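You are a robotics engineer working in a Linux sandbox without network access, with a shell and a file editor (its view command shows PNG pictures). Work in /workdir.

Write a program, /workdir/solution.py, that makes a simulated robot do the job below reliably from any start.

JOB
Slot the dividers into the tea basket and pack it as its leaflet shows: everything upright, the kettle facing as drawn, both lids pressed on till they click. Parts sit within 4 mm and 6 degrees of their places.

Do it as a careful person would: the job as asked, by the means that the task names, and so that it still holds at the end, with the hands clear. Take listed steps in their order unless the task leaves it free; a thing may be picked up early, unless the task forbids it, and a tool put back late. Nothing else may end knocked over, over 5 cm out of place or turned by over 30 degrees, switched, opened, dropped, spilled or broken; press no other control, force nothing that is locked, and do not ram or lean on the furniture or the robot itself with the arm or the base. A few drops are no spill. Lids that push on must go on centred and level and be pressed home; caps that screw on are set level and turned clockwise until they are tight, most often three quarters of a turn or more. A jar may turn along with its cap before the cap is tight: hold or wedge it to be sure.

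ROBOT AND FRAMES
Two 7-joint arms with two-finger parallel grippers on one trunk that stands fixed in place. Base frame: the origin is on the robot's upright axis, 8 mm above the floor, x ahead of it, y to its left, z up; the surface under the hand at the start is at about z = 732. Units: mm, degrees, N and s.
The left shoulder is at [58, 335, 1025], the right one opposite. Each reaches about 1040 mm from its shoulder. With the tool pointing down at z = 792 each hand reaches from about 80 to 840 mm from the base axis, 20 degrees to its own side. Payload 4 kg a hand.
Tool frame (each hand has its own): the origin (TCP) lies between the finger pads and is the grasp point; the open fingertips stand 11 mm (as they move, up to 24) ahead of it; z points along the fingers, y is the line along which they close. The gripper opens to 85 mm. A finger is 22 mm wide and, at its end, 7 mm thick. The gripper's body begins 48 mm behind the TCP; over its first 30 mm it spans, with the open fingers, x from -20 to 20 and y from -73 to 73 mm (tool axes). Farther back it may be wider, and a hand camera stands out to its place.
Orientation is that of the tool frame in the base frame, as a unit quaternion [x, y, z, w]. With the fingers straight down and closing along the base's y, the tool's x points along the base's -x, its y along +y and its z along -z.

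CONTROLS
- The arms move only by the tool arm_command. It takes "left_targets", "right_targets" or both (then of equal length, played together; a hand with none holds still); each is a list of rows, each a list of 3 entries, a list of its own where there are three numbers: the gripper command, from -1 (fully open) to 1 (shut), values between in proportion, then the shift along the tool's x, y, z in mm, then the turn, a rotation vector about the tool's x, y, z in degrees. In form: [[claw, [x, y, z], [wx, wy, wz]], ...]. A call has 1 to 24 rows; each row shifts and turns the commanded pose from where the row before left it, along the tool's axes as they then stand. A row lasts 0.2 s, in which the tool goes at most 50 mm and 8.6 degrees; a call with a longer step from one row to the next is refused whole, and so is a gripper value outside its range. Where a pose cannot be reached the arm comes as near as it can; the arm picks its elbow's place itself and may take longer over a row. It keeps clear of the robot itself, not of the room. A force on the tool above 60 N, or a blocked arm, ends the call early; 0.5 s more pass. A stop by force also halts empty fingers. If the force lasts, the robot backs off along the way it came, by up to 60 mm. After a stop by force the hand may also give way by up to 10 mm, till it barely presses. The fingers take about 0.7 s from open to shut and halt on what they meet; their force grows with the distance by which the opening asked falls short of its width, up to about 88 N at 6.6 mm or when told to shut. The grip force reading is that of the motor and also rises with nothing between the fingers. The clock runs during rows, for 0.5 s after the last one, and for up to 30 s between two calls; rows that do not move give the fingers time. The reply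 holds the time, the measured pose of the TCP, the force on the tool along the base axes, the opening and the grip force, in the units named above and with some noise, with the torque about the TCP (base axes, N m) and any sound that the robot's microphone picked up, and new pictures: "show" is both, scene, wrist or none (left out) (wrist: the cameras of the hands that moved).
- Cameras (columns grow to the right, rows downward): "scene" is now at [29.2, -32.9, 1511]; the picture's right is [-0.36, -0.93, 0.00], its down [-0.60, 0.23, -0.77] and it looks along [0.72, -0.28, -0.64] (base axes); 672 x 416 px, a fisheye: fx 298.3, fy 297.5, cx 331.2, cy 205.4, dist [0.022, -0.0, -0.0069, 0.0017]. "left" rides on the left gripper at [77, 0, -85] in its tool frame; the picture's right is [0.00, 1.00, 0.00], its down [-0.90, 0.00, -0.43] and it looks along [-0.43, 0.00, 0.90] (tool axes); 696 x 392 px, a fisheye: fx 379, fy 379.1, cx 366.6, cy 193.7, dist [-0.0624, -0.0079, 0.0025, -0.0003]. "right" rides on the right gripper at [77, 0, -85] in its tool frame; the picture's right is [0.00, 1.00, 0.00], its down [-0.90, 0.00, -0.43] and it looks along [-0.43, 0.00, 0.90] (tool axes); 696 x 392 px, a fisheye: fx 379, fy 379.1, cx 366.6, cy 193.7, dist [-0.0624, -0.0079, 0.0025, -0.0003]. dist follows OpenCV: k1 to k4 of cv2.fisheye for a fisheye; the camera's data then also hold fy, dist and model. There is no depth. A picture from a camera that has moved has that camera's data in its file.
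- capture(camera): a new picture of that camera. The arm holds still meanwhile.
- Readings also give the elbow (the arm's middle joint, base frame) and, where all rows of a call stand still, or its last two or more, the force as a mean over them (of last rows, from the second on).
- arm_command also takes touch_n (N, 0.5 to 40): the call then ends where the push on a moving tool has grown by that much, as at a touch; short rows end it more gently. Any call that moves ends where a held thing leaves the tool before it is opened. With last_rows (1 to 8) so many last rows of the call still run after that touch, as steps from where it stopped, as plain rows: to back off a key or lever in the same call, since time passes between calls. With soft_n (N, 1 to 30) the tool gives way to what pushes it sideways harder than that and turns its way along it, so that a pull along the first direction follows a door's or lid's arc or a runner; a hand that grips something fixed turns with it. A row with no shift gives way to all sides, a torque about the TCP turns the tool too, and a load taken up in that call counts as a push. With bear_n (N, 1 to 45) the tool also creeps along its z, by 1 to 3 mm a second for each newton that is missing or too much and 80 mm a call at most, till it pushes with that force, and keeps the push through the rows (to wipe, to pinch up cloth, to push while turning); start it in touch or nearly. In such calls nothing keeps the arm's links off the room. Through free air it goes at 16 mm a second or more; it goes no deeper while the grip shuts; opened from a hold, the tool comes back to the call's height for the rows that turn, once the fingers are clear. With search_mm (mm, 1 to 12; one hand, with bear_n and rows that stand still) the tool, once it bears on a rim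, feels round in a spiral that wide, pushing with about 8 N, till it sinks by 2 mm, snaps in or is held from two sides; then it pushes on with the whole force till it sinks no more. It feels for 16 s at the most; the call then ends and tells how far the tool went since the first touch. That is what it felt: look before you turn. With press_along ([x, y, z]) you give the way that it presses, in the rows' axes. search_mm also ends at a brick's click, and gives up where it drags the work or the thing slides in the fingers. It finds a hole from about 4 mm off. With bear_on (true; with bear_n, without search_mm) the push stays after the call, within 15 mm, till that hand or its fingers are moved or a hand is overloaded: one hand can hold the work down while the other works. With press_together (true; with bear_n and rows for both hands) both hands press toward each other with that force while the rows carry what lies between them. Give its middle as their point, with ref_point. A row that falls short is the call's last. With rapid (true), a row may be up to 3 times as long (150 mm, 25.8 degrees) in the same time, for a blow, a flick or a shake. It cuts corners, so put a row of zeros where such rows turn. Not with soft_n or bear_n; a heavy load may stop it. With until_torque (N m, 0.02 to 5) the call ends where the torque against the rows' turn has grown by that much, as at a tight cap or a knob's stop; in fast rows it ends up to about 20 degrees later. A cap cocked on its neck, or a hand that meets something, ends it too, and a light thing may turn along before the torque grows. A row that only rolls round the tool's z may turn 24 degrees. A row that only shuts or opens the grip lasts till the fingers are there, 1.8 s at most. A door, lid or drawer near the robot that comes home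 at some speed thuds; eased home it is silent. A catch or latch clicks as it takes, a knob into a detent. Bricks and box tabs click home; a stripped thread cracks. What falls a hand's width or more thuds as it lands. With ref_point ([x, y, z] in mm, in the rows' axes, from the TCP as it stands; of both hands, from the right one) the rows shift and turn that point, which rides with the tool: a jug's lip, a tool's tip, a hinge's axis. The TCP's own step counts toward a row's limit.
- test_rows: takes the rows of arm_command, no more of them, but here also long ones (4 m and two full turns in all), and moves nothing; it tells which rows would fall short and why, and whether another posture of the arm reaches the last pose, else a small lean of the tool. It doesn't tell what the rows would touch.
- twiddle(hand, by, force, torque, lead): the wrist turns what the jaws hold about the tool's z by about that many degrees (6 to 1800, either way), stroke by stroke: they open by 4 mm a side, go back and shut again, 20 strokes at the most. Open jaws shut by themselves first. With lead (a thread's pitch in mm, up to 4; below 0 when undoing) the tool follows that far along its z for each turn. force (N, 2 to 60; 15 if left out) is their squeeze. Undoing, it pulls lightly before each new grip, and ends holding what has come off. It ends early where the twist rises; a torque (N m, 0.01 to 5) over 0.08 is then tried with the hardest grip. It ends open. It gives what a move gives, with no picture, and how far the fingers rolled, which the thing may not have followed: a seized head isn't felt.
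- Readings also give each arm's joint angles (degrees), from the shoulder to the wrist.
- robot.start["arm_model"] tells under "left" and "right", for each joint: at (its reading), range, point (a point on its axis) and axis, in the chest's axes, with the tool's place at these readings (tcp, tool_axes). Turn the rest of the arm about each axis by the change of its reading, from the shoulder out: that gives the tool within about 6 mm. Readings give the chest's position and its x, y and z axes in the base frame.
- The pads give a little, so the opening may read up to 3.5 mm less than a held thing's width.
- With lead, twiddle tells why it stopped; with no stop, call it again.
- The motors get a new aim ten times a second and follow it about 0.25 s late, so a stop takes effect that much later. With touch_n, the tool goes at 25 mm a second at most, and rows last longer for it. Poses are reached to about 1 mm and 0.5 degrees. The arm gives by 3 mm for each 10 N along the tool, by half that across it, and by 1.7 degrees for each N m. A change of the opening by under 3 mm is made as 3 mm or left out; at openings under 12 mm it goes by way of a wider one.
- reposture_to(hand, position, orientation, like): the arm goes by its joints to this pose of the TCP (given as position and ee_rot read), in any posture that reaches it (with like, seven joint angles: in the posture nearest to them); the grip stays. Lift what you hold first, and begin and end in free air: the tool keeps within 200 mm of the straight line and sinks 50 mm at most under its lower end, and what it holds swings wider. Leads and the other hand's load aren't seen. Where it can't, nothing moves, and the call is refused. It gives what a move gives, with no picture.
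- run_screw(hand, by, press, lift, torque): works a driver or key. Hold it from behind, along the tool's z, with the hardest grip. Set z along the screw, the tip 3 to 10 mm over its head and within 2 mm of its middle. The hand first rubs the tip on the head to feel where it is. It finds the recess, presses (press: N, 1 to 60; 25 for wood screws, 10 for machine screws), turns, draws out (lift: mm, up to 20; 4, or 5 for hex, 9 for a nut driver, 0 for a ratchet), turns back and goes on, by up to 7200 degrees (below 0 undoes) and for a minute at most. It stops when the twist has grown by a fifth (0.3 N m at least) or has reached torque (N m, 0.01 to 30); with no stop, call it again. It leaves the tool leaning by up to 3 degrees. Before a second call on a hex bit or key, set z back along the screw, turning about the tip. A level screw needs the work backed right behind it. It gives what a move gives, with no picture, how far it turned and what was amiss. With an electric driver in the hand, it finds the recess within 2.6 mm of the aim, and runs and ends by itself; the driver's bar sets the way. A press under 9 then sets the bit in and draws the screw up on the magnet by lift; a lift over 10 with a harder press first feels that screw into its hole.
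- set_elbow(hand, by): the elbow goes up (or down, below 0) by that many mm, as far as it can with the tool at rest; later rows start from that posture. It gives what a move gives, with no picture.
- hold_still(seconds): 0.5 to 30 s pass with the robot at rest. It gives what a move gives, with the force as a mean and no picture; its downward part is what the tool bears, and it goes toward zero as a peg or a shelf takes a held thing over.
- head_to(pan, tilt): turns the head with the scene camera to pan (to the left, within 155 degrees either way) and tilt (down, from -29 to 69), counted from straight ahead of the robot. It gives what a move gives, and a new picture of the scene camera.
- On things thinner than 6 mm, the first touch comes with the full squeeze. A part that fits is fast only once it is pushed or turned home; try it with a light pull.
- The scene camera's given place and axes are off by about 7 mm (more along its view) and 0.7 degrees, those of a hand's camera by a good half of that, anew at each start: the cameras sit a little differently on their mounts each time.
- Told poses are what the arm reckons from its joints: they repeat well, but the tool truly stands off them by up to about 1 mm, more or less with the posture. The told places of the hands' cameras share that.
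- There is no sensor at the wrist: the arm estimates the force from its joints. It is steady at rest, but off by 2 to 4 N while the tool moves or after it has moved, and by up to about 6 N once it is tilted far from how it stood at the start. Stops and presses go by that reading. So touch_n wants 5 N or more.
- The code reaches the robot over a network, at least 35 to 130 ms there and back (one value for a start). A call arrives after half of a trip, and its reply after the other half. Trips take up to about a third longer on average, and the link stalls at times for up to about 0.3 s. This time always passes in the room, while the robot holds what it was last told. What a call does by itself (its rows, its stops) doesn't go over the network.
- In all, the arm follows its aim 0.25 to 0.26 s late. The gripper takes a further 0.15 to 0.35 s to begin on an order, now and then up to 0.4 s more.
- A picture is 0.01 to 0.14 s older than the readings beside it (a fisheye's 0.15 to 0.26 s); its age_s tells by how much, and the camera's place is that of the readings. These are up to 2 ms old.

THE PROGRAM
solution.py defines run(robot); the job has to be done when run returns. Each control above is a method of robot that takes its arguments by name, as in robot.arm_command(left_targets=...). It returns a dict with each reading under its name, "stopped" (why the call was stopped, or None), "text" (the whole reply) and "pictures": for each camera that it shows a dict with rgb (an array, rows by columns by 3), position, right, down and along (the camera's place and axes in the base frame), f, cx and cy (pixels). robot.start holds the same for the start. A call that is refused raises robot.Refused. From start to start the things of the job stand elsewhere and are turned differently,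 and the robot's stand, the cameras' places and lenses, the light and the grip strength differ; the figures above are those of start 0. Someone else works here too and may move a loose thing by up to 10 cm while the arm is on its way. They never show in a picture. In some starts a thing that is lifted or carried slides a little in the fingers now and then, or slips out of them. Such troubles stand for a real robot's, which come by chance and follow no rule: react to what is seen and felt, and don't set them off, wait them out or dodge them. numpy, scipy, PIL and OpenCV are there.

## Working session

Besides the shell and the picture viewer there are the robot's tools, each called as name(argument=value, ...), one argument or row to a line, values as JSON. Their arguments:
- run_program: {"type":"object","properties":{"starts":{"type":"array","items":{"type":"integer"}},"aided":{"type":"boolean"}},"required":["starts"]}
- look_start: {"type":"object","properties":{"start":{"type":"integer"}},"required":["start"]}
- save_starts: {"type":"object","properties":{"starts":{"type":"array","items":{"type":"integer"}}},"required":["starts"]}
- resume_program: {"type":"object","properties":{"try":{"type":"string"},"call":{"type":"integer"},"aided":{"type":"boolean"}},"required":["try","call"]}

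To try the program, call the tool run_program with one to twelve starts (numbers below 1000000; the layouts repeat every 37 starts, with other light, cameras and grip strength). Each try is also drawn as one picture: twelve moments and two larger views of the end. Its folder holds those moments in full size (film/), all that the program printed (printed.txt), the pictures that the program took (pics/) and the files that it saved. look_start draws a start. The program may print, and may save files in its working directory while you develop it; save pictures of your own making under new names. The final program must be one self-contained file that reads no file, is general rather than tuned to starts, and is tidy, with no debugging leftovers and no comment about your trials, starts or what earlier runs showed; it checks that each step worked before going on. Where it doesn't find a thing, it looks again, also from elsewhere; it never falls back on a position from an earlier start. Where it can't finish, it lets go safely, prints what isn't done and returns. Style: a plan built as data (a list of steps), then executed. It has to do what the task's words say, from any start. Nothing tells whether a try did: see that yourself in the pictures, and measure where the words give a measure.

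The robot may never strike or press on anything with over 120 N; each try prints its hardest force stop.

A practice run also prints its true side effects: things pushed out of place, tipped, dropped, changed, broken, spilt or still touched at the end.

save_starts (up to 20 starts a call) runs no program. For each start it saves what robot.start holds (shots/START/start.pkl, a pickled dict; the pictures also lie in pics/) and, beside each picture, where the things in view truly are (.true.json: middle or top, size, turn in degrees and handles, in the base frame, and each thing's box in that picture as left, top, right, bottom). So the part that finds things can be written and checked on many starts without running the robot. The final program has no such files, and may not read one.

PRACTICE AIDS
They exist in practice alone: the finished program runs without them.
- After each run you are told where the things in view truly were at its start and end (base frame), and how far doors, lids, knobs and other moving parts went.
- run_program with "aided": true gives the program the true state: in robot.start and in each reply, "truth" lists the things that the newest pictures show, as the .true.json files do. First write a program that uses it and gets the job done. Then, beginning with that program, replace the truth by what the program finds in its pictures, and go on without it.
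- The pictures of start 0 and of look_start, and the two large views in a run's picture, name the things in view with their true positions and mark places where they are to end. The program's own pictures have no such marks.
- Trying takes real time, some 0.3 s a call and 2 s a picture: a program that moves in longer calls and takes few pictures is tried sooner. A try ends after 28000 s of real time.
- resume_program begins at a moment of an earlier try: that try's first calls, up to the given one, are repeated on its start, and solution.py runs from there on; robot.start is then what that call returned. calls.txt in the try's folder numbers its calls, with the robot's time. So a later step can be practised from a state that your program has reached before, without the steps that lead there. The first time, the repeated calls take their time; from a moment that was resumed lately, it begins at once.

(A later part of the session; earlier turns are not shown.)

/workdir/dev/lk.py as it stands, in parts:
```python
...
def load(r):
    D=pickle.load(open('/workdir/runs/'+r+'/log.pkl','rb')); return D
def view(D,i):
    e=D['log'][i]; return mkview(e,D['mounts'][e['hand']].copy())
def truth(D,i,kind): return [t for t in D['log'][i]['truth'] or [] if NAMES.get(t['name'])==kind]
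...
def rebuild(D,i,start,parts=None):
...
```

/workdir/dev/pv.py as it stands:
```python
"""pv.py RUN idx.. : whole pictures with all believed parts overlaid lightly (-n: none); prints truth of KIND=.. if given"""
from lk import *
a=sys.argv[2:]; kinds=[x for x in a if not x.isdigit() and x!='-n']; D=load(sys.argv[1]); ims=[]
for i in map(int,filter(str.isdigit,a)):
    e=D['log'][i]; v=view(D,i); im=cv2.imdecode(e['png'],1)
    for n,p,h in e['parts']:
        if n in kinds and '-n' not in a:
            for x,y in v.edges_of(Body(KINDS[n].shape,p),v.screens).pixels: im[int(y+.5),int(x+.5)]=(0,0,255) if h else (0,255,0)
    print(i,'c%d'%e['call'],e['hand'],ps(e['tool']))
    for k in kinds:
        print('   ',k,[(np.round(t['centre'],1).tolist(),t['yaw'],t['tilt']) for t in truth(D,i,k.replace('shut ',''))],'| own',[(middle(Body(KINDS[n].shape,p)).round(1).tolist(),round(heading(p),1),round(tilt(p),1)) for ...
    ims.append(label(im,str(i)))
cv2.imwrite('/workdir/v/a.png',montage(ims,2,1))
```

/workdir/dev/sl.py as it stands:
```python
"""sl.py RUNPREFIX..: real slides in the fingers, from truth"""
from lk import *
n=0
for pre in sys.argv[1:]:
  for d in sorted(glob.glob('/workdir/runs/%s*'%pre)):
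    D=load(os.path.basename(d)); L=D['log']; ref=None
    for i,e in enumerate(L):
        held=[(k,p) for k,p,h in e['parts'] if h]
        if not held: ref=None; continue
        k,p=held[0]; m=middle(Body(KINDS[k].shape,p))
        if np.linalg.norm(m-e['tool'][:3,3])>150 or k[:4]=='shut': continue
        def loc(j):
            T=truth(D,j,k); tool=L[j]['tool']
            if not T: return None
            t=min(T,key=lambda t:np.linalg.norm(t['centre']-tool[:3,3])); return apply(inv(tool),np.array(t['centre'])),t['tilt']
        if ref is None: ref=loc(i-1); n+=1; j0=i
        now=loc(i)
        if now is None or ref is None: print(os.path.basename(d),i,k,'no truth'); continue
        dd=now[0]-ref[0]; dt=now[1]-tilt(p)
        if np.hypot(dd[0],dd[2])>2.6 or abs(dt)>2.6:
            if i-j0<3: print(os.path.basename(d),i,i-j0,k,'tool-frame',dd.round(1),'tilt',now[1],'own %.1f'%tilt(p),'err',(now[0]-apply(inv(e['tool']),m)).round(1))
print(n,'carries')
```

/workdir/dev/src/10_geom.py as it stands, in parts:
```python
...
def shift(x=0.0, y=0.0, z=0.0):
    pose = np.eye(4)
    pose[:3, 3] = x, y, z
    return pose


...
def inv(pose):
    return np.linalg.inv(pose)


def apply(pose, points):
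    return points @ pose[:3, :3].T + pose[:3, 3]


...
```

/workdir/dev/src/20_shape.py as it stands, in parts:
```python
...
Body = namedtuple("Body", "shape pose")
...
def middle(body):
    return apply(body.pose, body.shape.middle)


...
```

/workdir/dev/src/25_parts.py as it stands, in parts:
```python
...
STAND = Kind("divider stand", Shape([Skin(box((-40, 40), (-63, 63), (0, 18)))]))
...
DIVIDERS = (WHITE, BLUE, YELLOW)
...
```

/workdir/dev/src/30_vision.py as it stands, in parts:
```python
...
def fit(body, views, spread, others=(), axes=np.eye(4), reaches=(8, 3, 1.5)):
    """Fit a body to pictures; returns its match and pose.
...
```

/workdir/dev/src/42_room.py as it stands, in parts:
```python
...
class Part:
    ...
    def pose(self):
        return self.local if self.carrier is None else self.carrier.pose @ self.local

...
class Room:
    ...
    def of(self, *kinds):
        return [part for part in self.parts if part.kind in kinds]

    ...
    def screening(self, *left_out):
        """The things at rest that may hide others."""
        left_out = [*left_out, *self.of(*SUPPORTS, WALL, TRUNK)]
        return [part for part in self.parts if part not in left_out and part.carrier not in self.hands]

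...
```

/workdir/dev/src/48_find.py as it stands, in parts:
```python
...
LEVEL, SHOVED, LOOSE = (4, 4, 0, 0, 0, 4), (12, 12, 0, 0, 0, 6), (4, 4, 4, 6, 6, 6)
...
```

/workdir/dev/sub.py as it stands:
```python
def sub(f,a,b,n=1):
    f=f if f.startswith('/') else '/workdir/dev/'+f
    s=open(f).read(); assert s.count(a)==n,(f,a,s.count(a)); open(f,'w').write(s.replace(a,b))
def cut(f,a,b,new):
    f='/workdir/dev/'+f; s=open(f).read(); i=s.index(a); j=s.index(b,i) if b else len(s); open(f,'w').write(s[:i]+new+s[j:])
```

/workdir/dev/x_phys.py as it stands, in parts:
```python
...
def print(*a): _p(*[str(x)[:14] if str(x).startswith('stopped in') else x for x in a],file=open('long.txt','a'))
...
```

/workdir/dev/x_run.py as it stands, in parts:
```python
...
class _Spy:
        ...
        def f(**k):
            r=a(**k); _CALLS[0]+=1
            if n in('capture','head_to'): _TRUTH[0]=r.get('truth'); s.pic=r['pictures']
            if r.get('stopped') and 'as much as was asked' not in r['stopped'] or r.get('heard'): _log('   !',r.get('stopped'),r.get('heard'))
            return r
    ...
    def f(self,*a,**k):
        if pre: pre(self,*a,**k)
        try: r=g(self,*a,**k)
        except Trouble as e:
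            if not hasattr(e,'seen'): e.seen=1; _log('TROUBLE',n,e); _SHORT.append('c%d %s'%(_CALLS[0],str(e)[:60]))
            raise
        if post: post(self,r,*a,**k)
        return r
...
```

run_program(
  starts=[34,22,49,50,56,57,65,66,69,70],
  aided=true,
)

```text
start 34: the program ran to its end; ended at 703 s after 551 calls; force stops 0; side effects: none; picture: runs/021_start34/film.png
truly, at the start (base frame, mm): purple tea basket middle [654.0, 31.0, 775.0], turned -78.0 degrees; short yellow divider middle [531.0, 442.0, 775.0], turned 12.0 degrees; notched blue divider middle [538.0, 409.0, 775.0], turned 12.0 degrees; short yellow divider middle [545.0, 376.0, 775.0], turned 12.0 degrees; plain white divider middle [552.0, 342.0, 775.0], turned 12.0 degrees; small travel kettle middle [632.0, 277.0, 808.0], turned 102.0 degrees; small tea glass middle [778.0, -188.0, 789.0], turned 102.0 degrees; small fluted cup middle [680.0, -209.0, 780.0], turned 102.0 degrees; small tea glass middle [836.0, -295.0, 789.0], turned -160.0 degrees; small fluted cup middle [709.0, -366.0, 780.0], turned -82.0 degrees; square sugar tub middle [563.0, -229.0, 777.0], turned 54.0 degrees; blue tissue pack middle [499.0, -69.0, 787.0], turned -9.0 degrees; black kettle lid middle [461.0, 72.0, 763.0], turned -137.0 degrees; pink tub lid middle [551.0, -331.0, 754.0], turned -26.0 degrees; divider stand middle [542.0, 392.0, 756.0], turned -78.0 degrees; wooden packing board middle [617.0, 38.0, 742.0], turned -78.0 degrees
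truly, at the end (base frame, mm): purple tea basket middle [656.0, 30.0, 775.0], turned -77.0 degrees; short yellow divider middle [703.0, -30.0, 773.0], turned 102.0 degrees; notched blue divider middle [671.0, -37.0, 773.0], turned -167.0 degrees; short yellow divider middle [639.0, -44.0, 773.0], turned 103.0 degrees; plain white divider middle [654.0, 33.0, 773.0], turned 13.0 degrees; small travel kettle middle [639.0, 100.0, 812.0], turned -77.0 degrees; small tea glass middle [727.0, 12.0, 793.0], turned 104.0 degrees; small fluted cup middle [678.0, -73.0, 784.0], turned 60.0 degrees; small tea glass middle [744.0, -58.0, 793.0], turned -127.0 degrees; small fluted cup middle [663.0, -2.0, 784.0], turned -87.0 degrees; square sugar tub middle [600.0, -15.0, 781.0], turned 13.0 degrees; blue tissue pack middle [614.0, -88.0, 791.0], turned -77.0 degrees; black kettle lid middle [655.0, 104.0, 880.0], turned -137.0 degrees; pink tub lid middle [600.0, -15.0, 810.0], turned 13.0 degrees; divider stand middle [542.0, 393.0, 756.0], turned -78.0 degrees
The basket is packed.
calls 551 t1048  0

start 22: the program ran to its end; ended at 787 s after 622 calls; force stops 0; side effects: none; picture: runs/021_start22/film.png
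truly, at the start (base frame, mm): purple tea basket middle [653.0, -56.0, 778.0], turned -108.0 degrees; short yellow divider middle [704.0, 387.0, 778.0], turned -12.0 degrees; notched blue divider middle [697.0, 354.0, 778.0], turned -12.0 degrees; short yellow divider middle [691.0, 321.0, 778.0], turned -12.0 degrees; plain white divider middle [684.0, 287.0, 778.0], turned -12.0 degrees; small travel kettle middle [725.0, 194.0, 811.0], turned -102.0 degrees; small tea glass middle [678.0, -289.0, 792.0], turned 78.0 degrees; small fluted cup middle [580.0, -269.0, 783.0], turned 78.0 degrees; small tea glass middle [702.0, -388.0, 792.0], turned 75.0 degrees; small fluted cup middle [560.0, -352.0, 783.0], turned -139.0 degrees; square sugar tub middle [440.0, -139.0, 780.0], turned -4.0 degrees; blue tissue pack middle [511.0, 3.0, 790.0], turned 81.0 degrees; black kettle lid middle [506.0, 246.0, 765.0], turned 0.0 degrees; pink tub lid middle [457.0, -324.0, 757.0], turned -106.0 degrees; wooden packing board middle [621.0, -17.0, 745.0], turned -102.0 degrees; divider stand middle [694.0, 337.0, 759.0], turned -102.0 degrees
truly, at the end (base frame, mm): purple tea basket middle [656.0, -53.0, 778.0], turned -108.0 degrees; short yellow divider middle [604.0, -108.0, 776.0], turned 72.0 degrees; notched blue divider middle [635.0, -119.0, 776.0], turned -18.0 degrees; short yellow divider middle [666.0, -129.0, 776.0], turned 72.0 degrees; plain white divider middle [658.0, -50.0, 776.0], turned -18.0 degrees; small travel kettle middle [679.0, 17.0, 815.0], turned -109.0 degrees; small tea glass middle [709.0, -105.0, 796.0], turned 87.0 degrees; small fluted cup middle [624.0, -153.0, 787.0], turned 117.0 degrees; small tea glass middle [686.0, -175.0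, 796.0], turned 77.0 degrees; small fluted cup middle [646.0, -83.0, 787.0], turned -145.0 degrees; square sugar tub middle [585.0, -64.0, 784.0], turned 71.0 degrees; blue tissue pack middle [561.0, -133.0, 794.0], turned 72.0 degrees; black kettle lid middle [694.0, 12.0, 883.0], turned 113.0 degrees; pink tub lid middle [585.0, -64.0, 813.0], turned -108.0 degrees; divider stand middle [694.0, 338.0, 759.0], turned -102.0 degrees
The basket is packed.
calls 622 t1116 c329 the sugar tub did not come up 1

start 49: the program ran to its end; ended at 1475 s after 1399 calls; force stops 0; side effects: none; picture: runs/021_start49/film.png
truly, at the start (base frame, mm): purple tea basket middle [513.0, 12.0, 787.0], turned -85.0 degrees; short yellow divider middle [444.0, 436.0, 787.0], turned 5.0 degrees; notched blue divider middle [446.0, 402.0, 787.0], turned 5.0 degrees; short yellow divider middle [449.0, 368.0, 787.0], turned 5.0 degrees; plain white divider middle [452.0, 334.0, 787.0], turned 5.0 degrees; small travel kettle middle [517.0, 256.0, 819.0], turned -85.0 degrees; small tea glass middle [612.0, -247.0, 801.0], turned -120.0 degrees; small fluted cup middle [515.0, -252.0, 792.0], turned -156.0 degrees; small tea glass middle [616.0, -326.0, 801.0], turned 95.0 degrees; small fluted cup middle [546.0, -349.0, 792.0], turned 8.0 degrees; square sugar tub middle [320.0, -316.0, 783.0], turned 4.0 degrees; blue tissue pack middle [368.0, 108.0, 799.0], turned -71.0 degrees; black kettle lid middle [381.0, 246.0, 775.0], turned -167.0 degrees; pink tub lid middle [321.0, -109.0, 763.0], turned 160.0 degrees; wooden packing board middle [477.0, 24.0, 754.0], turned -85.0 degrees; divider stand middle [448.0, 385.0, 768.0], turned -85.0 degrees
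truly, at the end (base frame, mm): purple tea basket middle [513.0, 12.0, 787.0], turned -85.0 degrees; short yellow divider middle [444.0, 436.0, 787.0], turned 5.0 degrees; notched blue divider middle [446.0, 402.0, 787.0], turned 5.0 degrees; short yellow divider middle [449.0, 368.0, 787.0], turned 5.0 degrees; plain white divider middle [452.0, 335.0, 787.0], turned 5.0 degrees; small travel kettle middle [518.0, 256.0, 819.0], turned -85.0 degrees; small tea glass middle [612.0, -247.0, 801.0], turned -120.0 degrees; small fluted cup middle [516.0, -252.0, 792.0], turned -156.0 degrees; small tea glass middle [616.0, -326.0, 801.0], turned 95.0 degrees; small fluted cup middle [547.0, -349.0, 792.0], turned 8.0 degrees; square sugar tub middle [319.0, -317.0, 783.0], turned 5.0 degrees; blue tissue pack middle [368.0, 108.0, 799.0], turned -71.0 degrees; black kettle lid middle [381.0, 246.0, 775.0], turned -167.0 degrees; pink tub lid middle [320.0, -109.0, 763.0], turned 161.0 degrees; divider stand middle [448.0, 385.0, 768.0], turned -85.0 degrees; chrome thumb nut middle [524.0, 591.0, 758.0], turned 92.0 degrees
Stopped: the white divider does not go into its place.
Not done: white divider, blue divider, yellow divider, yellow divider, cup, cup, sugar tub, pink lid, tissue pack, glass, glass, kettle, kettle lid.
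calls 1399 t2684 c75 everywhere; c255 the white divider does not go into its place; c378 the white divider does not go into its place; c501 the white divider does not go into its place; c623 the white divider does not go into its place; c747 the white divider does not go into its place 11

start 50: the program ran to its end; ended at 693 s after 556 calls; force stops 0; side effects: none; picture: runs/021_start50/film.png
truly, at the start (base frame, mm): purple tea basket middle [515.0, -51.0, 776.0], turned -99.0 degrees; short yellow divider middle [544.0, 377.0, 776.0], turned -9.0 degrees; notched blue divider middle [539.0, 343.0, 776.0], turned -9.0 degrees; short yellow divider middle [534.0, 310.0, 776.0], turned -9.0 degrees; plain white divider middle [529.0, 276.0, 776.0], turned -9.0 degrees; small travel kettle middle [661.0, 167.0, 809.0], turned -101.0 degrees; small tea glass middle [590.0, -275.0, 790.0], turned -9.0 degrees; small fluted cup middle [470.0, -317.0, 781.0], turned -144.0 degrees; small tea glass middle [532.0, -427.0, 790.0], turned 77.0 degrees; small fluted cup middle [445.0, -424.0, 781.0], turned 132.0 degrees; square sugar tub middle [371.0, 65.0, 778.0], turned 62.0 degrees; blue tissue pack middle [327.0, -128.0, 788.0], turned -162.0 degrees; black kettle lid middle [390.0, 234.0, 764.0], turned 154.0 degrees; pink tub lid middle [298.0, -370.0, 755.0], turned -119.0 degrees; divider stand middle [537.0, 327.0, 757.0], turned -99.0 degrees; wooden packing board middle [483.0, -31.0, 743.0], turned -99.0 degrees
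truly, at the end (base frame, mm): purple tea basket middle [516.0, -51.0, 776.0], turned -98.0 degrees; short yellow divider middle [539.0, -123.0, 774.0], turned 82.0 degrees; notched blue divider middle [507.0, -119.0, 774.0], turned -8.0 degrees; short yellow divider middle [474.0, -114.0, 774.0], turned 82.0 degrees; plain white divider middle [516.0, -47.0, 774.0], turned -8.0 degrees; small travel kettle middle [526.0, 21.0, 813.0], turned -98.0 degrees; small tea glass middle [577.0, -92.0, 794.0], turned -9.0 degrees; small fluted cup middle [512.0, -83.0, 785.0], turned -143.0 degrees; small tea glass middle [567.0, -164.0, 794.0], turned 78.0 degrees; small fluted cup middle [502.0, -155.0, 785.0], turned -168.0 degrees; square sugar tub middle [446.0, -73.0, 782.0], turned 81.0 degrees; blue tissue pack middle [437.0, -146.0, 792.0], turned -98.0 degrees; black kettle lid middle [541.0, 18.0, 881.0], turned 154.0 degrees; pink tub lid middle [446.0, -73.0, 811.0], turned -99.0 degrees; divider stand middle [536.0, 328.0, 757.0], turned -99.0 degrees
The basket is packed.
calls 556 t1035  0

start 56: the program ran to its end; ended at 854 s after 661 calls; force stops 0; side effects: none; picture: runs/021_start56/film.png
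truly, at the start (base frame, mm): purple tea basket middle [614.0, -62.0, 780.0], turned -100.0 degrees; short yellow divider middle [651.0, 366.0, 780.0], turned -10.0 degrees; notched blue divider middle [646.0, 332.0, 780.0], turned -10.0 degrees; short yellow divider middle [640.0, 299.0, 780.0], turned -10.0 degrees; plain white divider middle [634.0, 265.0, 780.0], turned -10.0 degrees; small travel kettle middle [678.0, 173.0, 813.0], turned -100.0 degrees; small tea glass middle [668.0, -302.0, 794.0], turned -69.0 degrees; small fluted cup middle [564.0, -299.0, 785.0], turned 147.0 degrees; small tea glass middle [613.0, -471.0, 794.0], turned 169.0 degrees; small fluted cup middle [617.0, -399.0, 785.0], turned -9.0 degrees; square sugar tub middle [432.0, -204.0, 782.0], turned 11.0 degrees; blue tissue pack middle [434.0, 34.0, 792.0], turned -81.0 degrees; black kettle lid middle [486.0, 181.0, 768.0], turned 49.0 degrees; pink tub lid middle [496.0, -475.0, 755.0], turned 11.0 degrees; wooden packing board middle [582.0, -42.0, 747.0], turned -100.0 degrees; divider stand middle [643.0, 315.0, 761.0], turned -100.0 degrees
truly, at the end (base frame, mm): purple tea basket middle [616.0, -60.0, 780.0], turned -100.0 degrees; short yellow divider middle [637.0, -133.0, 778.0], turned -100.0 degrees; notched blue divider middle [604.0, -128.0, 778.0], turned 170.0 degrees; short yellow divider middle [572.0, -122.0, 778.0], turned 80.0 degrees; plain white divider middle [617.0, -56.0, 778.0], turned -10.0 degrees; small travel kettle middle [628.0, 13.0, 817.0], turned -99.0 degrees; small tea glass middle [675.0, -102.0, 798.0], turned -68.0 degrees; small fluted cup middle [598.0, -163.0, 789.0], turned -169.0 degrees; small tea glass middle [663.0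, -175.0, 798.0], turned 171.0 degrees; small fluted cup middle [611.0, -93.0, 789.0], turned -7.0 degrees; square sugar tub middle [548.0, -80.0, 786.0], turned -10.0 degrees; blue tissue pack middle [534.0, -152.0, 796.0], turned -100.0 degrees; black kettle lid middle [644.0, 10.0, 885.0], turned 51.0 degrees; pink tub lid middle [548.0, -80.0, 815.0], turned -99.0 degrees; divider stand middle [643.0, 315.0, 761.0], turned -100.0 degrees
The basket is packed.
calls 661 t1189 c273 the cup did not come up 1

start 57: the program ran to its end; ended at 720 s after 499 calls; force stops 0; side effects: none; picture: runs/021_start57/film.png
truly, at the start (base frame, mm): purple tea basket middle [497.0, 11.0, 786.0], turned -93.0 degrees; short yellow divider middle [485.0, 440.0, 786.0], turned -3.0 degrees; notched blue divider middle [484.0, 406.0, 786.0], turned -3.0 degrees; short yellow divider middle [482.0, 372.0, 786.0], turned -3.0 degrees; plain white divider middle [480.0, 338.0, 786.0], turned -3.0 degrees; small travel kettle middle [535.0, 252.0, 818.0], turned -93.0 degrees; small tea glass middle [586.0, -241.0, 800.0], turned 105.0 degrees; small fluted cup middle [460.0, -228.0, 791.0], turned 87.0 degrees; small tea glass middle [554.0, -338.0, 800.0], turned 87.0 degrees; small fluted cup middle [457.0, -302.0, 791.0], turned 177.0 degrees; square sugar tub middle [451.0, -431.0, 778.0], turned 49.0 degrees; blue tissue pack middle [361.0, -250.0, 798.0], turned 85.0 degrees; black kettle lid middle [334.0, 152.0, 774.0], turned -13.0 degrees; pink tub lid middle [286.0, -376.0, 762.0], turned -123.0 degrees; tea basket leaflet middle [795.0, -214.0, 881.0], turned -97.0 degrees; wooden packing board middle [463.0, 27.0, 753.0], turned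 -93.0 degrees
truly, at the end (base frame, mm): purple tea basket middle [498.0, 10.0, 786.0], turned -92.0 degrees; short yellow divider middle [528.0, -60.0, 784.0], turned 88.0 degrees; notched blue divider middle [495.0, -59.0, 784.0], turned -2.0 degrees; short yellow divider middle [462.0, -58.0, 784.0], turned 88.0 degrees; plain white divider middle [498.0, 14.0, 784.0], turned -2.0 degrees; small travel kettle middle [478.0, 239.0, 818.0], turned -93.0 degrees; small tea glass middle [586.0, -241.0, 800.0], turned 105.0 degrees; small fluted cup middle [496.0, -23.0, 795.0], turned 88.0 degrees; small tea glass middle [554.0, -338.0, 800.0], turned 87.0 degrees; small fluted cup middle [494.0, -95.0, 795.0], turned 145.0 degrees; square sugar tub middle [431.0, -20.0, 792.0], turned 88.0 degrees; blue tissue pack middle [361.0, -250.0, 798.0], turned 85.0 degrees; black kettle lid middle [334.0, 152.0, 774.0], turned -13.0 degrees; pink tub lid middle [286.0, -376.0, 762.0], turned -123.0 degrees; divider stand middle [483.0, 389.0, 767.0], turned -93.0 degrees; chrome thumb nut middle [557.0, 540.0, 757.0], turned 87.0 degrees
Stopped: there is no way to move the pink lid.
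Not done: pink lid, tissue pack, glass, glass, kettle, kettle lid.
calls 499 t987 c341 there is no way to move the pink lid; c361 there is no way to move the pink lid; c378 there is no way to move the pink lid; c394 there is no way to move the pink lid; c411 there is no way to move the pink lid; c428 there is no way to move the pink lid 10

start 65: the program ran to its end; ended at 943 s after 706 calls; force stops 0; side effects: none; picture: runs/021_start65/film.png
truly, at the start (base frame, mm): purple tea basket middle [567.0, -50.0, 775.0], turned -104.0 degrees; short yellow divider middle [633.0, 375.0, 774.0], turned -14.0 degrees; notched blue divider middle [625.0, 342.0, 774.0], turned -14.0 degrees; short yellow divider middle [617.0, 309.0, 774.0], turned -14.0 degrees; plain white divider middle [609.0, 276.0, 774.0], turned -14.0 degrees; small travel kettle middle [647.0, 181.0, 807.0], turned -104.0 degrees; small tea glass middle [515.0, -306.0, 789.0], turned -34.0 degrees; small fluted cup middle [439.0, -528.0, 764.0], turned 161.0 degrees; small tea glass middle [601.0, -346.0, 789.0], turned -99.0 degrees; small fluted cup middle [462.0, -379.0, 780.0], turned 76.0 degrees; square sugar tub middle [426.0, 29.0, 776.0], turned 29.0 degrees; blue tissue pack middle [361.0, -280.0, 786.0], turned -27.0 degrees; black kettle lid middle [433.0, 256.0, 761.0], turned 167.0 degrees; pink tub lid middle [386.0, -354.0, 753.0], turned 175.0 degrees; wooden packing board middle [536.0, -27.0, 741.0], turned -104.0 degrees; tea basket leaflet middle [856.0, -222.0, 869.0], turned -113.0 degrees
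truly, at the end (base frame, mm): purple tea basket middle [568.0, -48.0, 775.0], turned -104.0 degrees; short yellow divider middle [584.0, -122.0, 772.0], turned 76.0 degrees; notched blue divider middle [552.0, -115.0, 772.0], turned 166.0 degrees; short yellow divider middle [520.0, -107.0, 772.0], turned 76.0 degrees; plain white divider middle [569.0, -44.0, 772.0], turned -14.0 degrees; small travel kettle middle [582.0, 24.0, 811.0], turned -102.0 degrees; small tea glass middle [607.0, -165.0, 793.0], turned -7.0 degrees; small fluted cup middle [543.0, -150.0, 784.0], turned -149.0 degrees; small tea glass middle [624.0, -94.0, 793.0], turned -95.0 degrees; small fluted cup middle [560.0, -79.0, 784.0], turned 79.0 degrees; square sugar tub middle [496.0, -64.0, 780.0], turned -13.0 degrees; blue tissue pack middle [478.0, -135.0, 790.0], turned -103.0 degrees; black kettle lid middle [598.0, 21.0, 880.0], turned -132.0 degrees; pink tub lid middle [496.0, -64.0, 809.0], turned -103.0 degrees; divider stand middle [621.0, 325.0, 755.0], turned -104.0 degrees
The basket is packed.
calls 706 t1348 c557 the right hand was stopped: stopped in row 5 (right hand): t 1

start 66: the program ran to its end; ended at 811 s after 628 calls; force stops 0; side effects: none; picture: runs/021_start66/film.png
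truly, at the start (base frame, mm): purple tea basket middle [536.0, -40.0, 772.0], turned -90.0 degrees; short yellow divider middle [498.0, 388.0, 772.0], turned 0.0 degrees; notched blue divider middle [498.0, 354.0, 772.0], turned 0.0 degrees; short yellow divider middle [498.0, 320.0, 772.0], turned 0.0 degrees; plain white divider middle [499.0, 286.0, 772.0], turned 0.0 degrees; small travel kettle middle [558.0, 204.0, 804.0], turned -90.0 degrees; small tea glass middle [661.0, -309.0, 786.0], turned -98.0 degrees; small fluted cup middle [513.0, -280.0, 777.0], turned 90.0 degrees; small tea glass middle [662.0, -394.0, 786.0], turned 103.0 degrees; small fluted cup middle [579.0, -357.0, 777.0], turned 71.0 degrees; square sugar tub middle [471.0, -364.0, 774.0], turned -115.0 degrees; blue tissue pack middle [399.0, -81.0, 784.0], turned 64.0 degrees; black kettle lid middle [336.0, 198.0, 760.0], turned 152.0 degrees; pink tub lid middle [338.0, -382.0, 749.0], turned -77.0 degrees; wooden packing board middle [501.0, -25.0, 739.0], turned -90.0 degrees; divider stand middle [498.0, 337.0, 753.0], turned -90.0 degrees
truly, at the end (base frame, mm): purple tea basket middle [537.0, -38.0, 772.0], turned -89.0 degrees; short yellow divider middle [571.0, -106.0, 770.0], turned 91.0 degrees; notched blue divider middle [538.0, -106.0, 770.0], turned 1.0 degrees; short yellow divider middle [506.0, -106.0, 770.0], turned 91.0 degrees; plain white divider middle [537.0, -34.0, 770.0], turned 1.0 degrees; small travel kettle middle [535.0, 37.0, 808.0], turned -89.0 degrees; small tea glass middle [605.0, -69.0, 790.0], turned -35.0 degrees; small fluted cup middle [538.0, -145.0, 781.0], turned 91.0 degrees; small tea glass middle [604.0, -141.0, 790.0], turned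 100.0 degrees; small fluted cup middle [538.0, -70.0, 781.0], turned 76.0 degrees; square sugar tub middle [472.0, -70.0, 778.0], turned -89.0 degrees; blue tissue pack middle [473.0, -143.0, 788.0], turned 91.0 degrees; black kettle lid middle [551.0, 37.0, 877.0], turned 52.0 degrees; pink tub lid middle [472.0, -70.0, 807.0], turned -90.0 degrees; divider stand middle [498.0, 337.0, 753.0], turned -90.0 degrees
The basket is packed.
calls 628 t1150  0

start 69: the program ran to its end; ended at 1095 s after 834 calls; force stops 0; side effects: none; picture: runs/021_start69/film.png
truly, at the start (base frame, mm): purple tea basket middle [566.0, -45.0, 770.0], turned -102.0 degrees; short yellow divider middle [622.0, 381.0, 770.0], turned -12.0 degrees; notched blue divider middle [615.0, 348.0, 770.0], turned -12.0 degrees; short yellow divider middle [608.0, 314.0, 770.0], turned -12.0 degrees; plain white divider middle [600.0, 281.0, 770.0], turned -12.0 degrees; small travel kettle middle [641.0, 188.0, 803.0], turned -102.0 degrees; small tea glass middle [633.0, -287.0, 784.0], turned -78.0 degrees; small fluted cup middle [476.0, -331.0, 775.0], turned -9.0 degrees; small tea glass middle [577.0, -371.0, 784.0], turned 108.0 degrees; small fluted cup middle [433.0, -536.0, 758.0], turned 170.0 degrees; square sugar tub middle [362.0, -77.0, 772.0], turned 35.0 degrees; blue tissue pack middle [424.0, 17.0, 782.0], turned 28.0 degrees; black kettle lid middle [426.0, 143.0, 758.0], turned -100.0 degrees; pink tub lid middle [325.0, -176.0, 745.0], turned -37.0 degrees; tea basket leaflet middle [870.0, -205.0, 865.0], turned -96.0 degrees; wooden packing board middle [535.0, -23.0, 737.0], turned -102.0 degrees
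truly, at the end (base frame, mm): purple tea basket middle [567.0, -44.0, 770.0], turned -102.0 degrees; short yellow divider middle [584.0, -118.0, 768.0], turned 78.0 degrees; notched blue divider middle [552.0, -111.0, 768.0], turned -12.0 degrees; short yellow divider middle [521.0, -104.0, 768.0], turned -102.0 degrees; plain white divider middle [567.0, -40.0, 768.0], turned -12.0 degrees; small travel kettle middle [581.0, 30.0, 807.0], turned -102.0 degrees; small tea glass middle [625.0, -89.0, 788.0], turned -78.0 degrees; small fluted cup middle [560.0, -76.0, 779.0], turned -9.0 degrees; small tea glass middle [608.0, -160.0, 788.0], turned 109.0 degrees; small fluted cup middle [545.0, -146.0, 779.0], turned -116.0 degrees; square sugar tub middle [497.0, -62.0, 776.0], turned 77.0 degrees; blue tissue pack middle [480.0, -133.0, 786.0], turned 78.0 degrees; black kettle lid middle [597.0, 26.0, 875.0], turned -101.0 degrees; pink tub lid middle [497.0, -62.0, 805.0], turned -103.0 degrees; divider stand middle [611.0, 331.0, 751.0], turned -102.0 degrees
The basket is packed.
calls 834 t1472 c86 the right hand was stopped: stopped in row 11 (right hand): ; c92 everywhere; c199 the blue divider did not come up; c303 the yellow divider did not come up; c507 the sugar tub did not come up 5

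start 70: the program ran to its end; ended at 1109 s after 839 calls; force stops 0; side effects: none; picture: runs/021_start70/film.png
truly, at the start (base frame, mm): purple tea basket middle [662.0, 44.0, 773.0], turned -94.0 degrees; short yellow divider middle [657.0, 473.0, 773.0], turned -4.0 degrees; notched blue divider middle [655.0, 439.0, 773.0], turned -4.0 degrees; short yellow divider middle [653.0, 405.0, 773.0], turned -4.0 degrees; plain white divider middle [650.0, 371.0, 773.0], turned -4.0 degrees; small travel kettle middle [703.0, 284.0, 805.0], turned -94.0 degrees; small tea glass middle [746.0, -226.0, 787.0], turned 23.0 degrees; small fluted cup middle [627.0, -228.0, 778.0], turned 49.0 degrees; small tea glass middle [713.0, -306.0, 787.0], turned 86.0 degrees; small fluted cup middle [660.0, -453.0, 761.0], turned 168.0 degrees; square sugar tub middle [492.0, 19.0, 775.0], turned -80.0 degrees; blue tissue pack middle [414.0, 123.0, 749.0], turned 62.0 degrees; black kettle lid middle [474.0, 225.0, 760.0], turned 107.0 degrees; pink tub lid middle [507.0, -407.0, 741.0], turned -4.0 degrees; wooden packing board middle [628.0, 61.0, 740.0], turned -94.0 degrees
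truly, at the end (base frame, mm): purple tea basket middle [666.0, 48.0, 773.0], turned -94.0 degrees; short yellow divider middle [695.0, -23.0, 771.0], turned -94.0 degrees; notched blue divider middle [662.0, -21.0, 771.0], turned 176.0 degrees; short yellow divider middle [629.0, -19.0, 771.0], turned 86.0 degrees; plain white divider middle [667.0, 52.0, 771.0], turned -4.0 degrees; small travel kettle middle [669.0, 120.0, 809.0], turned -94.0 degrees; small tea glass middle [731.0, 11.0, 791.0], turned -21.0 degrees; small fluted cup middle [664.0, 16.0, 782.0], turned 50.0 degrees; small tea glass middle [727.0, -62.0, 791.0], turned 88.0 degrees; small fluted cup middle [660.0, -56.0, 782.0], turned -55.0 degrees; square sugar tub middle [600.0, 21.0, 779.0], turned -93.0 degrees; blue tissue pack middle [595.0, -53.0, 789.0], turned 87.0 degrees; black kettle lid middle [685.0, 119.0, 878.0], turned 110.0 degrees; pink tub lid middle [600.0, 21.0, 808.0], turned -92.0 degrees
The basket is packed.
calls 839 t1531 c734 the kettle is not where it was 1
```

```bash
cd /workdir/dev; grep -v 'seek' ../runs/021_start49/long.txt | sed -n 1,62p | cut -c1-150; grep -h 'pink' ../runs/021_start57/long.txt | grep -v 'STEP\|TROUBLE' | head -8 | cut -c1-150; grep -h 'add wall\|add board' ../runs/021_start57/long.txt
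```

```text
c3   add basket (528.8 3.0 752.0 y-86.7 t0.0)
c3   add basket floor (528.8 3.0 752.0 y-86.7 t0.0)
c3   add board (412.7 9.6 752.0 y-88.6 t0.0)
c3   add table (412.7 9.6 752.0 y-88.6 t0.0)
c3   add leaflet (412.7 9.6 752.0 y-88.6 t0.0)
c66   add kettle lid (380.7 246.3 757.9 y-87.3 t0.0)
c66   add cup (516.1 -251.4 757.9 y-87.2 t0.0)
c66   add cup (547.7 -349.7 757.9 y-87.1 t0.0)
c75   add pink lid (323.0 -108.0 755.3 y-19.9 t13.7)
c75   examine pink lid 0.88 (322.6 -108.1 755.6 y-20.2 t13.1) True 16
c75   add kettle (533.5 257.8 757.9 y-85.4 t0.0)
c75   add tissue pack (368.0 108.3 757.9 y-70.7 t0.0)
c75   add white divider (431.3 332.8 763.9 y4.5 t0.0)
c75   add glass (615.9 -326.4 759.7 y-86.1 t0.3)
c75   add yellow divider (448.8 368.4 763.9 y4.5 t0.0)
c75   add glass (612.3 -247.4 759.4 y-88.6 t0.6)
c75   add blue divider (446.4 402.4 763.9 y4.6 t0.0)
c75   add yellow divider (443.8 436.5 763.9 y4.7 t0.0)
c75   add divider stand (442.6 385.0 757.9 y4.5 t0.0)
c75 EVERYWHERE ['sugar tub']
c126    refit basket [17, 18, 19, 20] True m0.68 d1.2/0.1 
c126    refit kettle lid [17, 18, 19, 20] True m0.39 d0.4/0.2 
c126    refit cup [17, 18, 19, 20] True m0.63 d0.5/0.2 
c126    refit cup [17, 18, 19, 20] True m0.66 d0.1/0.8 
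c126    refit pink lid [17, 18, 19, 20] True m0.51 d0.5/0.1 
c126    refit kettle [17, 18, 19, 20] True m0.55 d0.4/0.1 
c126    refit tissue pack [17, 18, 19, 20] True m0.57 d0.6/0.0 
c126    refit white divider [17, 18, 19, 20] True m0.59 d1.2/0.0 
c126    refit glass [17, 18, 19, 20] True m0.49 d0.8/0.6 
c126    refit yellow divider [17, 18, 19, 20] True m0.70 d0.5/0.1 
c126    refit glass [17, 18, 19, 20] True m0.54 d0.4/0.5 
c126    refit blue divider [17, 18, 19, 20] True m0.63 d0.3/0.0 
c126    refit yellow divider [17, 18, 19, 20] True m0.56 d0.3/0.2 
c136   add sugar tub (328.6 -315.5 753.6 y3.6 t15.2)
c136   examine sugar tub 1.11 (328.7 -316.0 754.1 y3.8 t15.2) True 29
c136   add divider stand (443.0 384.8 757.9 y4.6 t0.0)
c136 BEARINGS [] t542
c136 STEP white divider t542
c136  pick left cost 3.0 (432.5 332.7 763.9 y4.6 t0.0) tool (392.4 329.5 810.3 y-175.4 t180.0) -> (472.2 13.3 808.3 y-175.4 t180.0)
c143    refit white divider [30] True m0.76 d0.1/0.1 
c150    gap 2.7 grip 37
c155    refit basket [32] True m0.78 d0.4/0.0 
c157    load 32 m0.32 gap 2.7 grip 37
c158    slide stop [-0.1  0.  41.7] [ 2. -1.  3.]
c160    refit basket [34] True m0.77 d0.3/0.1 
c162    load 34 m0.33 gap 2.7 grip 37
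c166    refit basket [36] True m0.79 d0.6/0.1 
c168    refit basket [37] True m0.79 d0.0/0.0 
c170    load 37 m0.36 gap 2.7 grip 37
c173    slide stop [ 0.4 -0.5 40.4] [ 0. -0.  1.]
c175    refit basket [39] True m0.77 d0.3/0.0 
c177    load 39 m0.40 gap 2.7 grip 36
c181    refit basket [41] True m0.78 d0.1/0.0 
c183    refit basket [42] True m0.78 d0.0/0.0 
c185    load 42 m0.31 gap 2.7 grip 36
c188    slide stop [-0.5 -0.3 40.2] [2. 1. 1.]
c190    refit basket [44] True m0.72 d0.3/0.0 
c192    load 44 m0.29 gap 2.7 grip 36
c196    refit basket [46] True m0.78 d0.3/0.0 
c198    refit basket [47] True m0.78 d0.0/0.0 
c200    load 47 m0.34 gap 2.7 grip 37
c203    slide stop [ 1.5 -1.7 38.4] [-0. -1. -0.]
c69    seek pink lid 228 0.92 0.83 0.00 0.00
c82    seek pink lid 1 1.13
c82   add pink lid (286.5 -375.4 754.8 y-34.2 t13.2)
c82   examine pink lid 0.92 (286.4 -375.8 755.8 y-34.3 t12.6) True 16
c361    refit pink lid [59, 60, 61] True m0.72 d0.3/0.1 
c378    refit pink lid [62, 63, 64] True m0.72 d0.1/0.1 
c394    refit pink lid [65, 66, 67] True m0.73 d0.2/0.1 
c411    refit pink lid [68, 69, 70] True m0.74 d0.1/0.1 
c4   add board (452.4 26.7 767.9 y-93.4 t0.0)
```

```bash
cd /workdir/dev; python chk.py 021 | grep -v 'start49\|start57' | cut -c1-260; for s in 22 56 65 69; do echo == $s; grep -B3 -A1 TROUBLE ../runs/021_start$s/long.txt | grep -v 'RECOVER\|refit\|^--' | cut -c1-170; done; grep -H 'SLID\|touch' ../runs/021*/long.txt | grep -v start49 | cut -c13-140
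```

```text
021_start22 basket [ 0.1 -0.5] -0.2; sugar tub [ 0.7  1.6 -0.9] y-1 t0; glass [ 1.5  1.1 -0.5] y0 t0
021_start34 basket [-0.2 -0.3] -0.3
021_start50 basket [ 0.6 -0.1] -0.1; kettle lid [ 1.2 -0.  -1.8] y0 t0
021_start56 basket [0.6 0.3] 0.4; sugar tub [-0.9  1.9 -0.4] y-0 t0; pink lid [-0.9  1.9  0.4] y1 t0
021_start65 basket [-0.6  0.5] 0.6; tissue pack [ 0.5 -1.8 -1.1] y0 t0; kettle [-0.3 -3.4 -1.3] y1 t0; kettle lid [-1.1 -1.8 -1.4] y0 t0
021_start66 basket [-0.3 -0. ] -0.1; cup [ 2.  -0.7  0.2] y0 t0; glass [0.1 1.9 1.1] y0 t0; kettle [-2.  -1.2  0.1] y0 t0
021_start69 basket [-0.6  0.6] -0.1; kettle [-2.3 -2.1 -0.1] y0 t0; kettle lid [-1.7 -0.3 -1.2] y0 t0
021_start70 basket [0.6 0.2] 0.6; glass [1.2 1.8 0.1] y0 t0; kettle [ 0.9 -1.6 -0.9] y-1 t0
== 22
c329    ! stopped in row 4 (right hand): the held thing left the tool; the commanded pose is now the measured one None
c329    slide stop [ 0.2 -0.4  0.2] [ 1. -2. -1.]
c329 TROUBLE pick the sugar tub did not come up
== 56
c273    ! stopped in row 4 (right hand): the held thing left the tool; the commanded pose is now the measured one None
c273    slide stop [ 0.8  0.1 -1.5] [-0. -1. -1.]
c273 TROUBLE pick the cup did not come up
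== 65
c556    gap 55.7 grip 19
c557    ! stopped in row 5 (right hand): the held thing left the tool; the commanded pose is now the measured one None
c557 TROUBLE lower the right hand was stopped: stopped in row 5 (right hand): the held thing left the tool; the commanded pose is now the measured one
== 69
c85   examine pink lid 1.02 (326.3 -176.3 739.1 y-125.9 t12.4) True 16
c85    seek cup 1872 1.01 0.94 0.68 0.34
c86    ! stopped in row 11 (right hand): the arm was blocked (upper arm on something outside); the commanded pose is now the measured one None
c86 TROUBLE examine the right hand was stopped: stopped in row 11 (right hand): the arm was blocked (upper arm on something outside); the commanded pose is now the measur
c199    ! stopped in row 4 (left hand): the held thing left the tool; the commanded pose is now the measured one None
c199    slide stop [-0.3 -0.4  0.6] [0. 1. 1.]
c199 TROUBLE pick the blue divider did not come up
c303    ! stopped in row 4 (left hand): the held thing left the tool; the commanded pose is now the measured one None
c303    slide stop [0.1 0.5 0.3] [ 2. -1.  0.]
c303 TROUBLE pick the yellow divider did not come up
c507    ! stopped in row 4 (right hand): the held thing left the tool; the commanded pose is now the measured one None
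c507    slide stop [ 0.5 -0.8  0.5] [ 0. -0. -2.]
c507 TROUBLE pick the sugar tub did not come up
start56/long.txt:c238    touch yellow divider right 0.1
start56/long.txt:c245    touch yellow divider right 0.2
start56/long.txt:c252    touch yellow divider right 0.1
start69/long.txt:c608    touch pink lid left 1.8
start70/long.txt:c486    touch pink lid left 0.8
```

```bash
cd /workdir/dev; python - <<'EOF'
from sub import *
sub('sl.py',"if i-j0<3: print","if i-j0<4: print")
EOF
python sl.py 021; python pv.py 021_start49 7 8 30 33 "white divider" | sed 's/np.float64//g' | cut -c1-200
```

```text
021_start56 37 0 yellow divider tool-frame [ 0.3 -0.3  2. ] tilt 3 own 0.3 err [0.1 0.7 2. ]
021_start56 39 2 yellow divider tool-frame [ 0.5 -0.5  1.8] tilt 3 own 0.2 err [0.4 0.5 1.9]
021_start56 104 2 kettle lid tool-frame [ 0.1 -0.6 -3.5] tilt 0 own 0.4 err [ 0.1 -0.1 -3.7]
021_start65 52 0 cup tool-frame [1.1 1.1 1.5] tilt 86 own 90.2 err [-0.1  0.8  2.8]
021_start65 54 2 cup tool-frame [1.9 0.4 1.2] tilt 87 own 90.1 err [0.8 0.1 2.5]
021_start65 111 0 kettle lid tool-frame [-0.8 -1.  -3. ] tilt 5 own 0.3 err [-0.2 -0.3 -1.6]
021_start65 113 2 kettle lid tool-frame [-0.2 -0.6 -3.3] tilt 5 own 0.4 err [ 0.3 -0.  -2. ]
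021_start66 46 0 cup tool-frame [-0.5 -0.9  4. ] tilt 0 own 0.3 err [ 0.4 -1.   3.3]
021_start66 48 2 cup tool-frame [ 0.4 -0.6  3.8] tilt 0 own 0.4 err [ 1.3 -0.8  3.1]
021_start66 100 0 kettle lid tool-frame [-1.6  0.7  0.6] tilt 7 own 0.3 err [-1.2  0.3  0.9]
021_start66 102 2 kettle lid tool-frame [-1.7  0.8  0.3] tilt 7 own 0.1 err [-1.3  0.4  0.6]
121 carries
7 c38 right (512.6 45.5 955.7 y90.1 t176.3)
    white divider [([452.0, 334.0, 787.0], 5.0, 0)] | own []
8 c43 right (479.4 18.2 955.6 y169.9 t176.7)
    white divider [([452.0, 334.0, 787.0], 5.0, 0)] | own []
30 c143 left (392.2 329.9 870.2 y-175.5 t179.8)
    white divider [([452.0, 334.0, 787.0], 5.0, 0)] | own [([432.5, 332.7, 785.8], (4.6), (0.0))]
33 c157 right (308.9 -309.5 1103.4 y-71.8 t157.1)
    white divider [([531.0, 19.0, 855.0], 5.0, 0)] | own [([512.2, 17.2, 853.7], (4.6), (0.1))]
```

View /workdir/v/a.png

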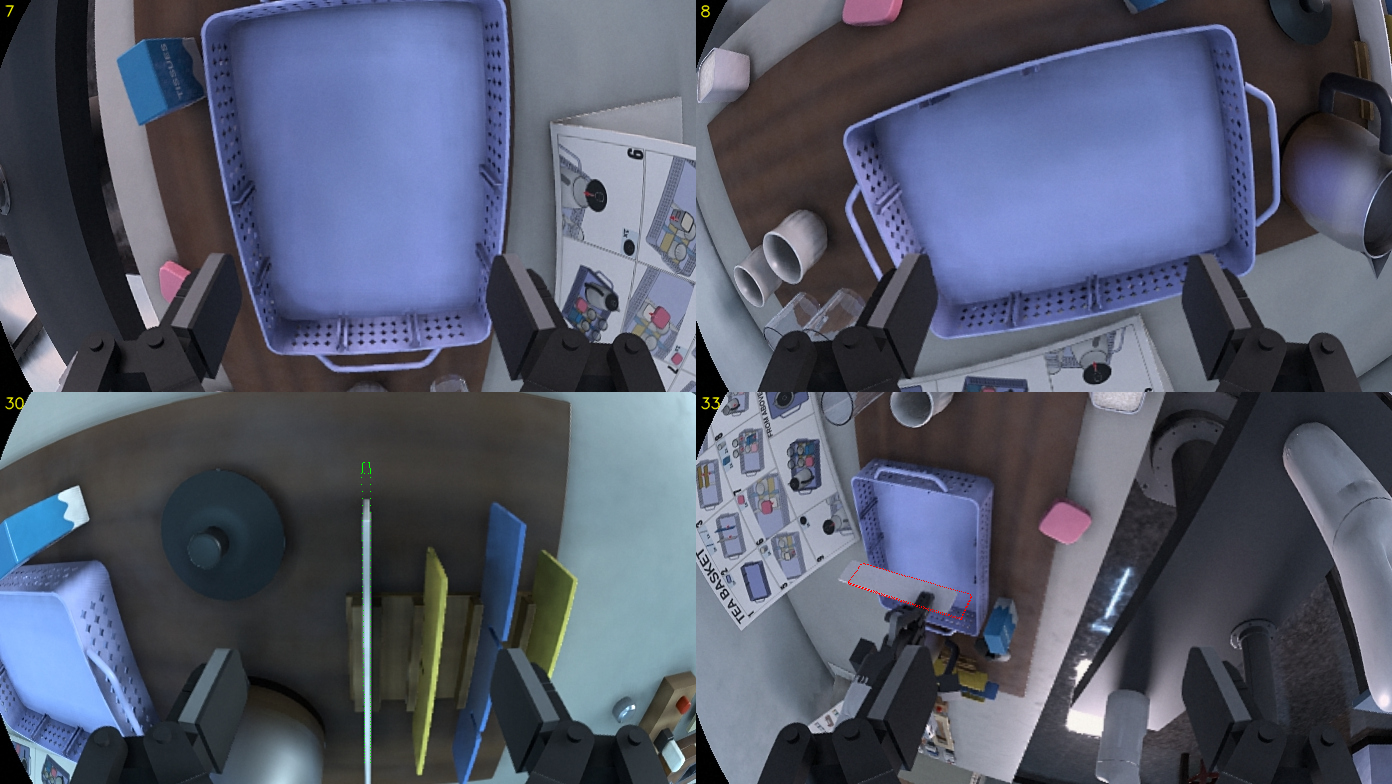

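```bash
cd /workdir/dev; cat > t.py <<'EOF'
from lk import *
def along(b,views,spread,others,axes=np.eye(4),xs=range(-30,31,10)):
    return [fit(Body(b.shape,b.pose@shift(x)),views,spread,others,axes) for x in xs]
for d in sorted(glob.glob('/workdir/runs/021*')):
    r=os.path.basename(d); st=int(r.split('start')[1]); D=load(r); L=D['log']
    i0=next(i for i,e in enumerate(L) if any(h for n,p,h in e['parts'])); room,h=rebuild(D,i0-2,st); out=[]
    V=[view(D,i) for i in range(14)]
    for p in room.of(*DIVIDERS):
        t=min(truth(D,i0-2,p.kind.name),key=lambda t:np.linalg.norm(t['centre']-middle(p))); c=np.array(t['centre'])
        F=[(s,-apply(inv(q),c)[0]) for s,q in along(p,V,LEVEL,[o for o in room.screening(p) if o.kind is not STAND])]
        b=max(F); w=max([f for f in F if abs(f[1])>4]); out.append('%s %.2f@%.1f|%.2f@%.0f'%(p.kind.name[0],*b,*w))
    print(st,*out,flush=True)
EOF
OMP_NUM_THREADS=1 python t.py; python pv.py 021_start49 3 4 5 20 "white divider" >/dev/null
```

```text
22 w 0.61@-0.5|0.50@15 y 0.47@0.3|0.41@-6 b 0.51@0.4|0.39@12 y 0.58@-0.3|0.48@19
34 b 0.49@0.1|0.37@11 w 0.57@0.2|0.46@-18 y 0.42@0.0|0.33@-21 y 0.60@-0.0|0.53@9
49 w 0.59@-0.1|0.47@-18 y 0.63@-0.0|0.57@19 b 0.55@0.5|0.43@14 y 0.48@0.0|0.39@19
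50 w 0.58@-0.2|0.48@19 b 0.48@-0.1|0.36@9 y 0.58@0.1|0.50@18 y 0.41@0.1|0.34@9
56 b 0.55@-0.7|0.43@11 w 0.60@-0.4|0.49@17 y 0.66@-0.4|0.56@18 y 0.51@0.1|0.40@19
57 b 0.46@-0.9|0.36@11 w 0.55@-0.9|0.45@14 y 0.57@-0.8|0.51@17 y 0.46@-0.4|0.35@20
65 b 0.49@-1.3|0.37@10 y 0.58@-1.1|0.50@15 w 0.53@-0.9|0.45@14 y 0.37@-1.6|0.28@-22
66 b 0.54@-0.4|0.43@11 w 0.62@-1.0|0.51@-20 y 0.65@-0.0|0.56@19 y 0.49@-0.4|0.38@19
69 w 0.57@-0.2|0.47@17 y 0.46@-0.4|0.37@18 b 0.47@-0.7|0.36@11 y 0.57@-0.9|0.50@8
70 w 0.57@-0.0|0.48@17 b 0.50@-0.0|0.39@11 y 0.62@-0.3|0.55@-10 y 0.40@0.1|0.32@19
```

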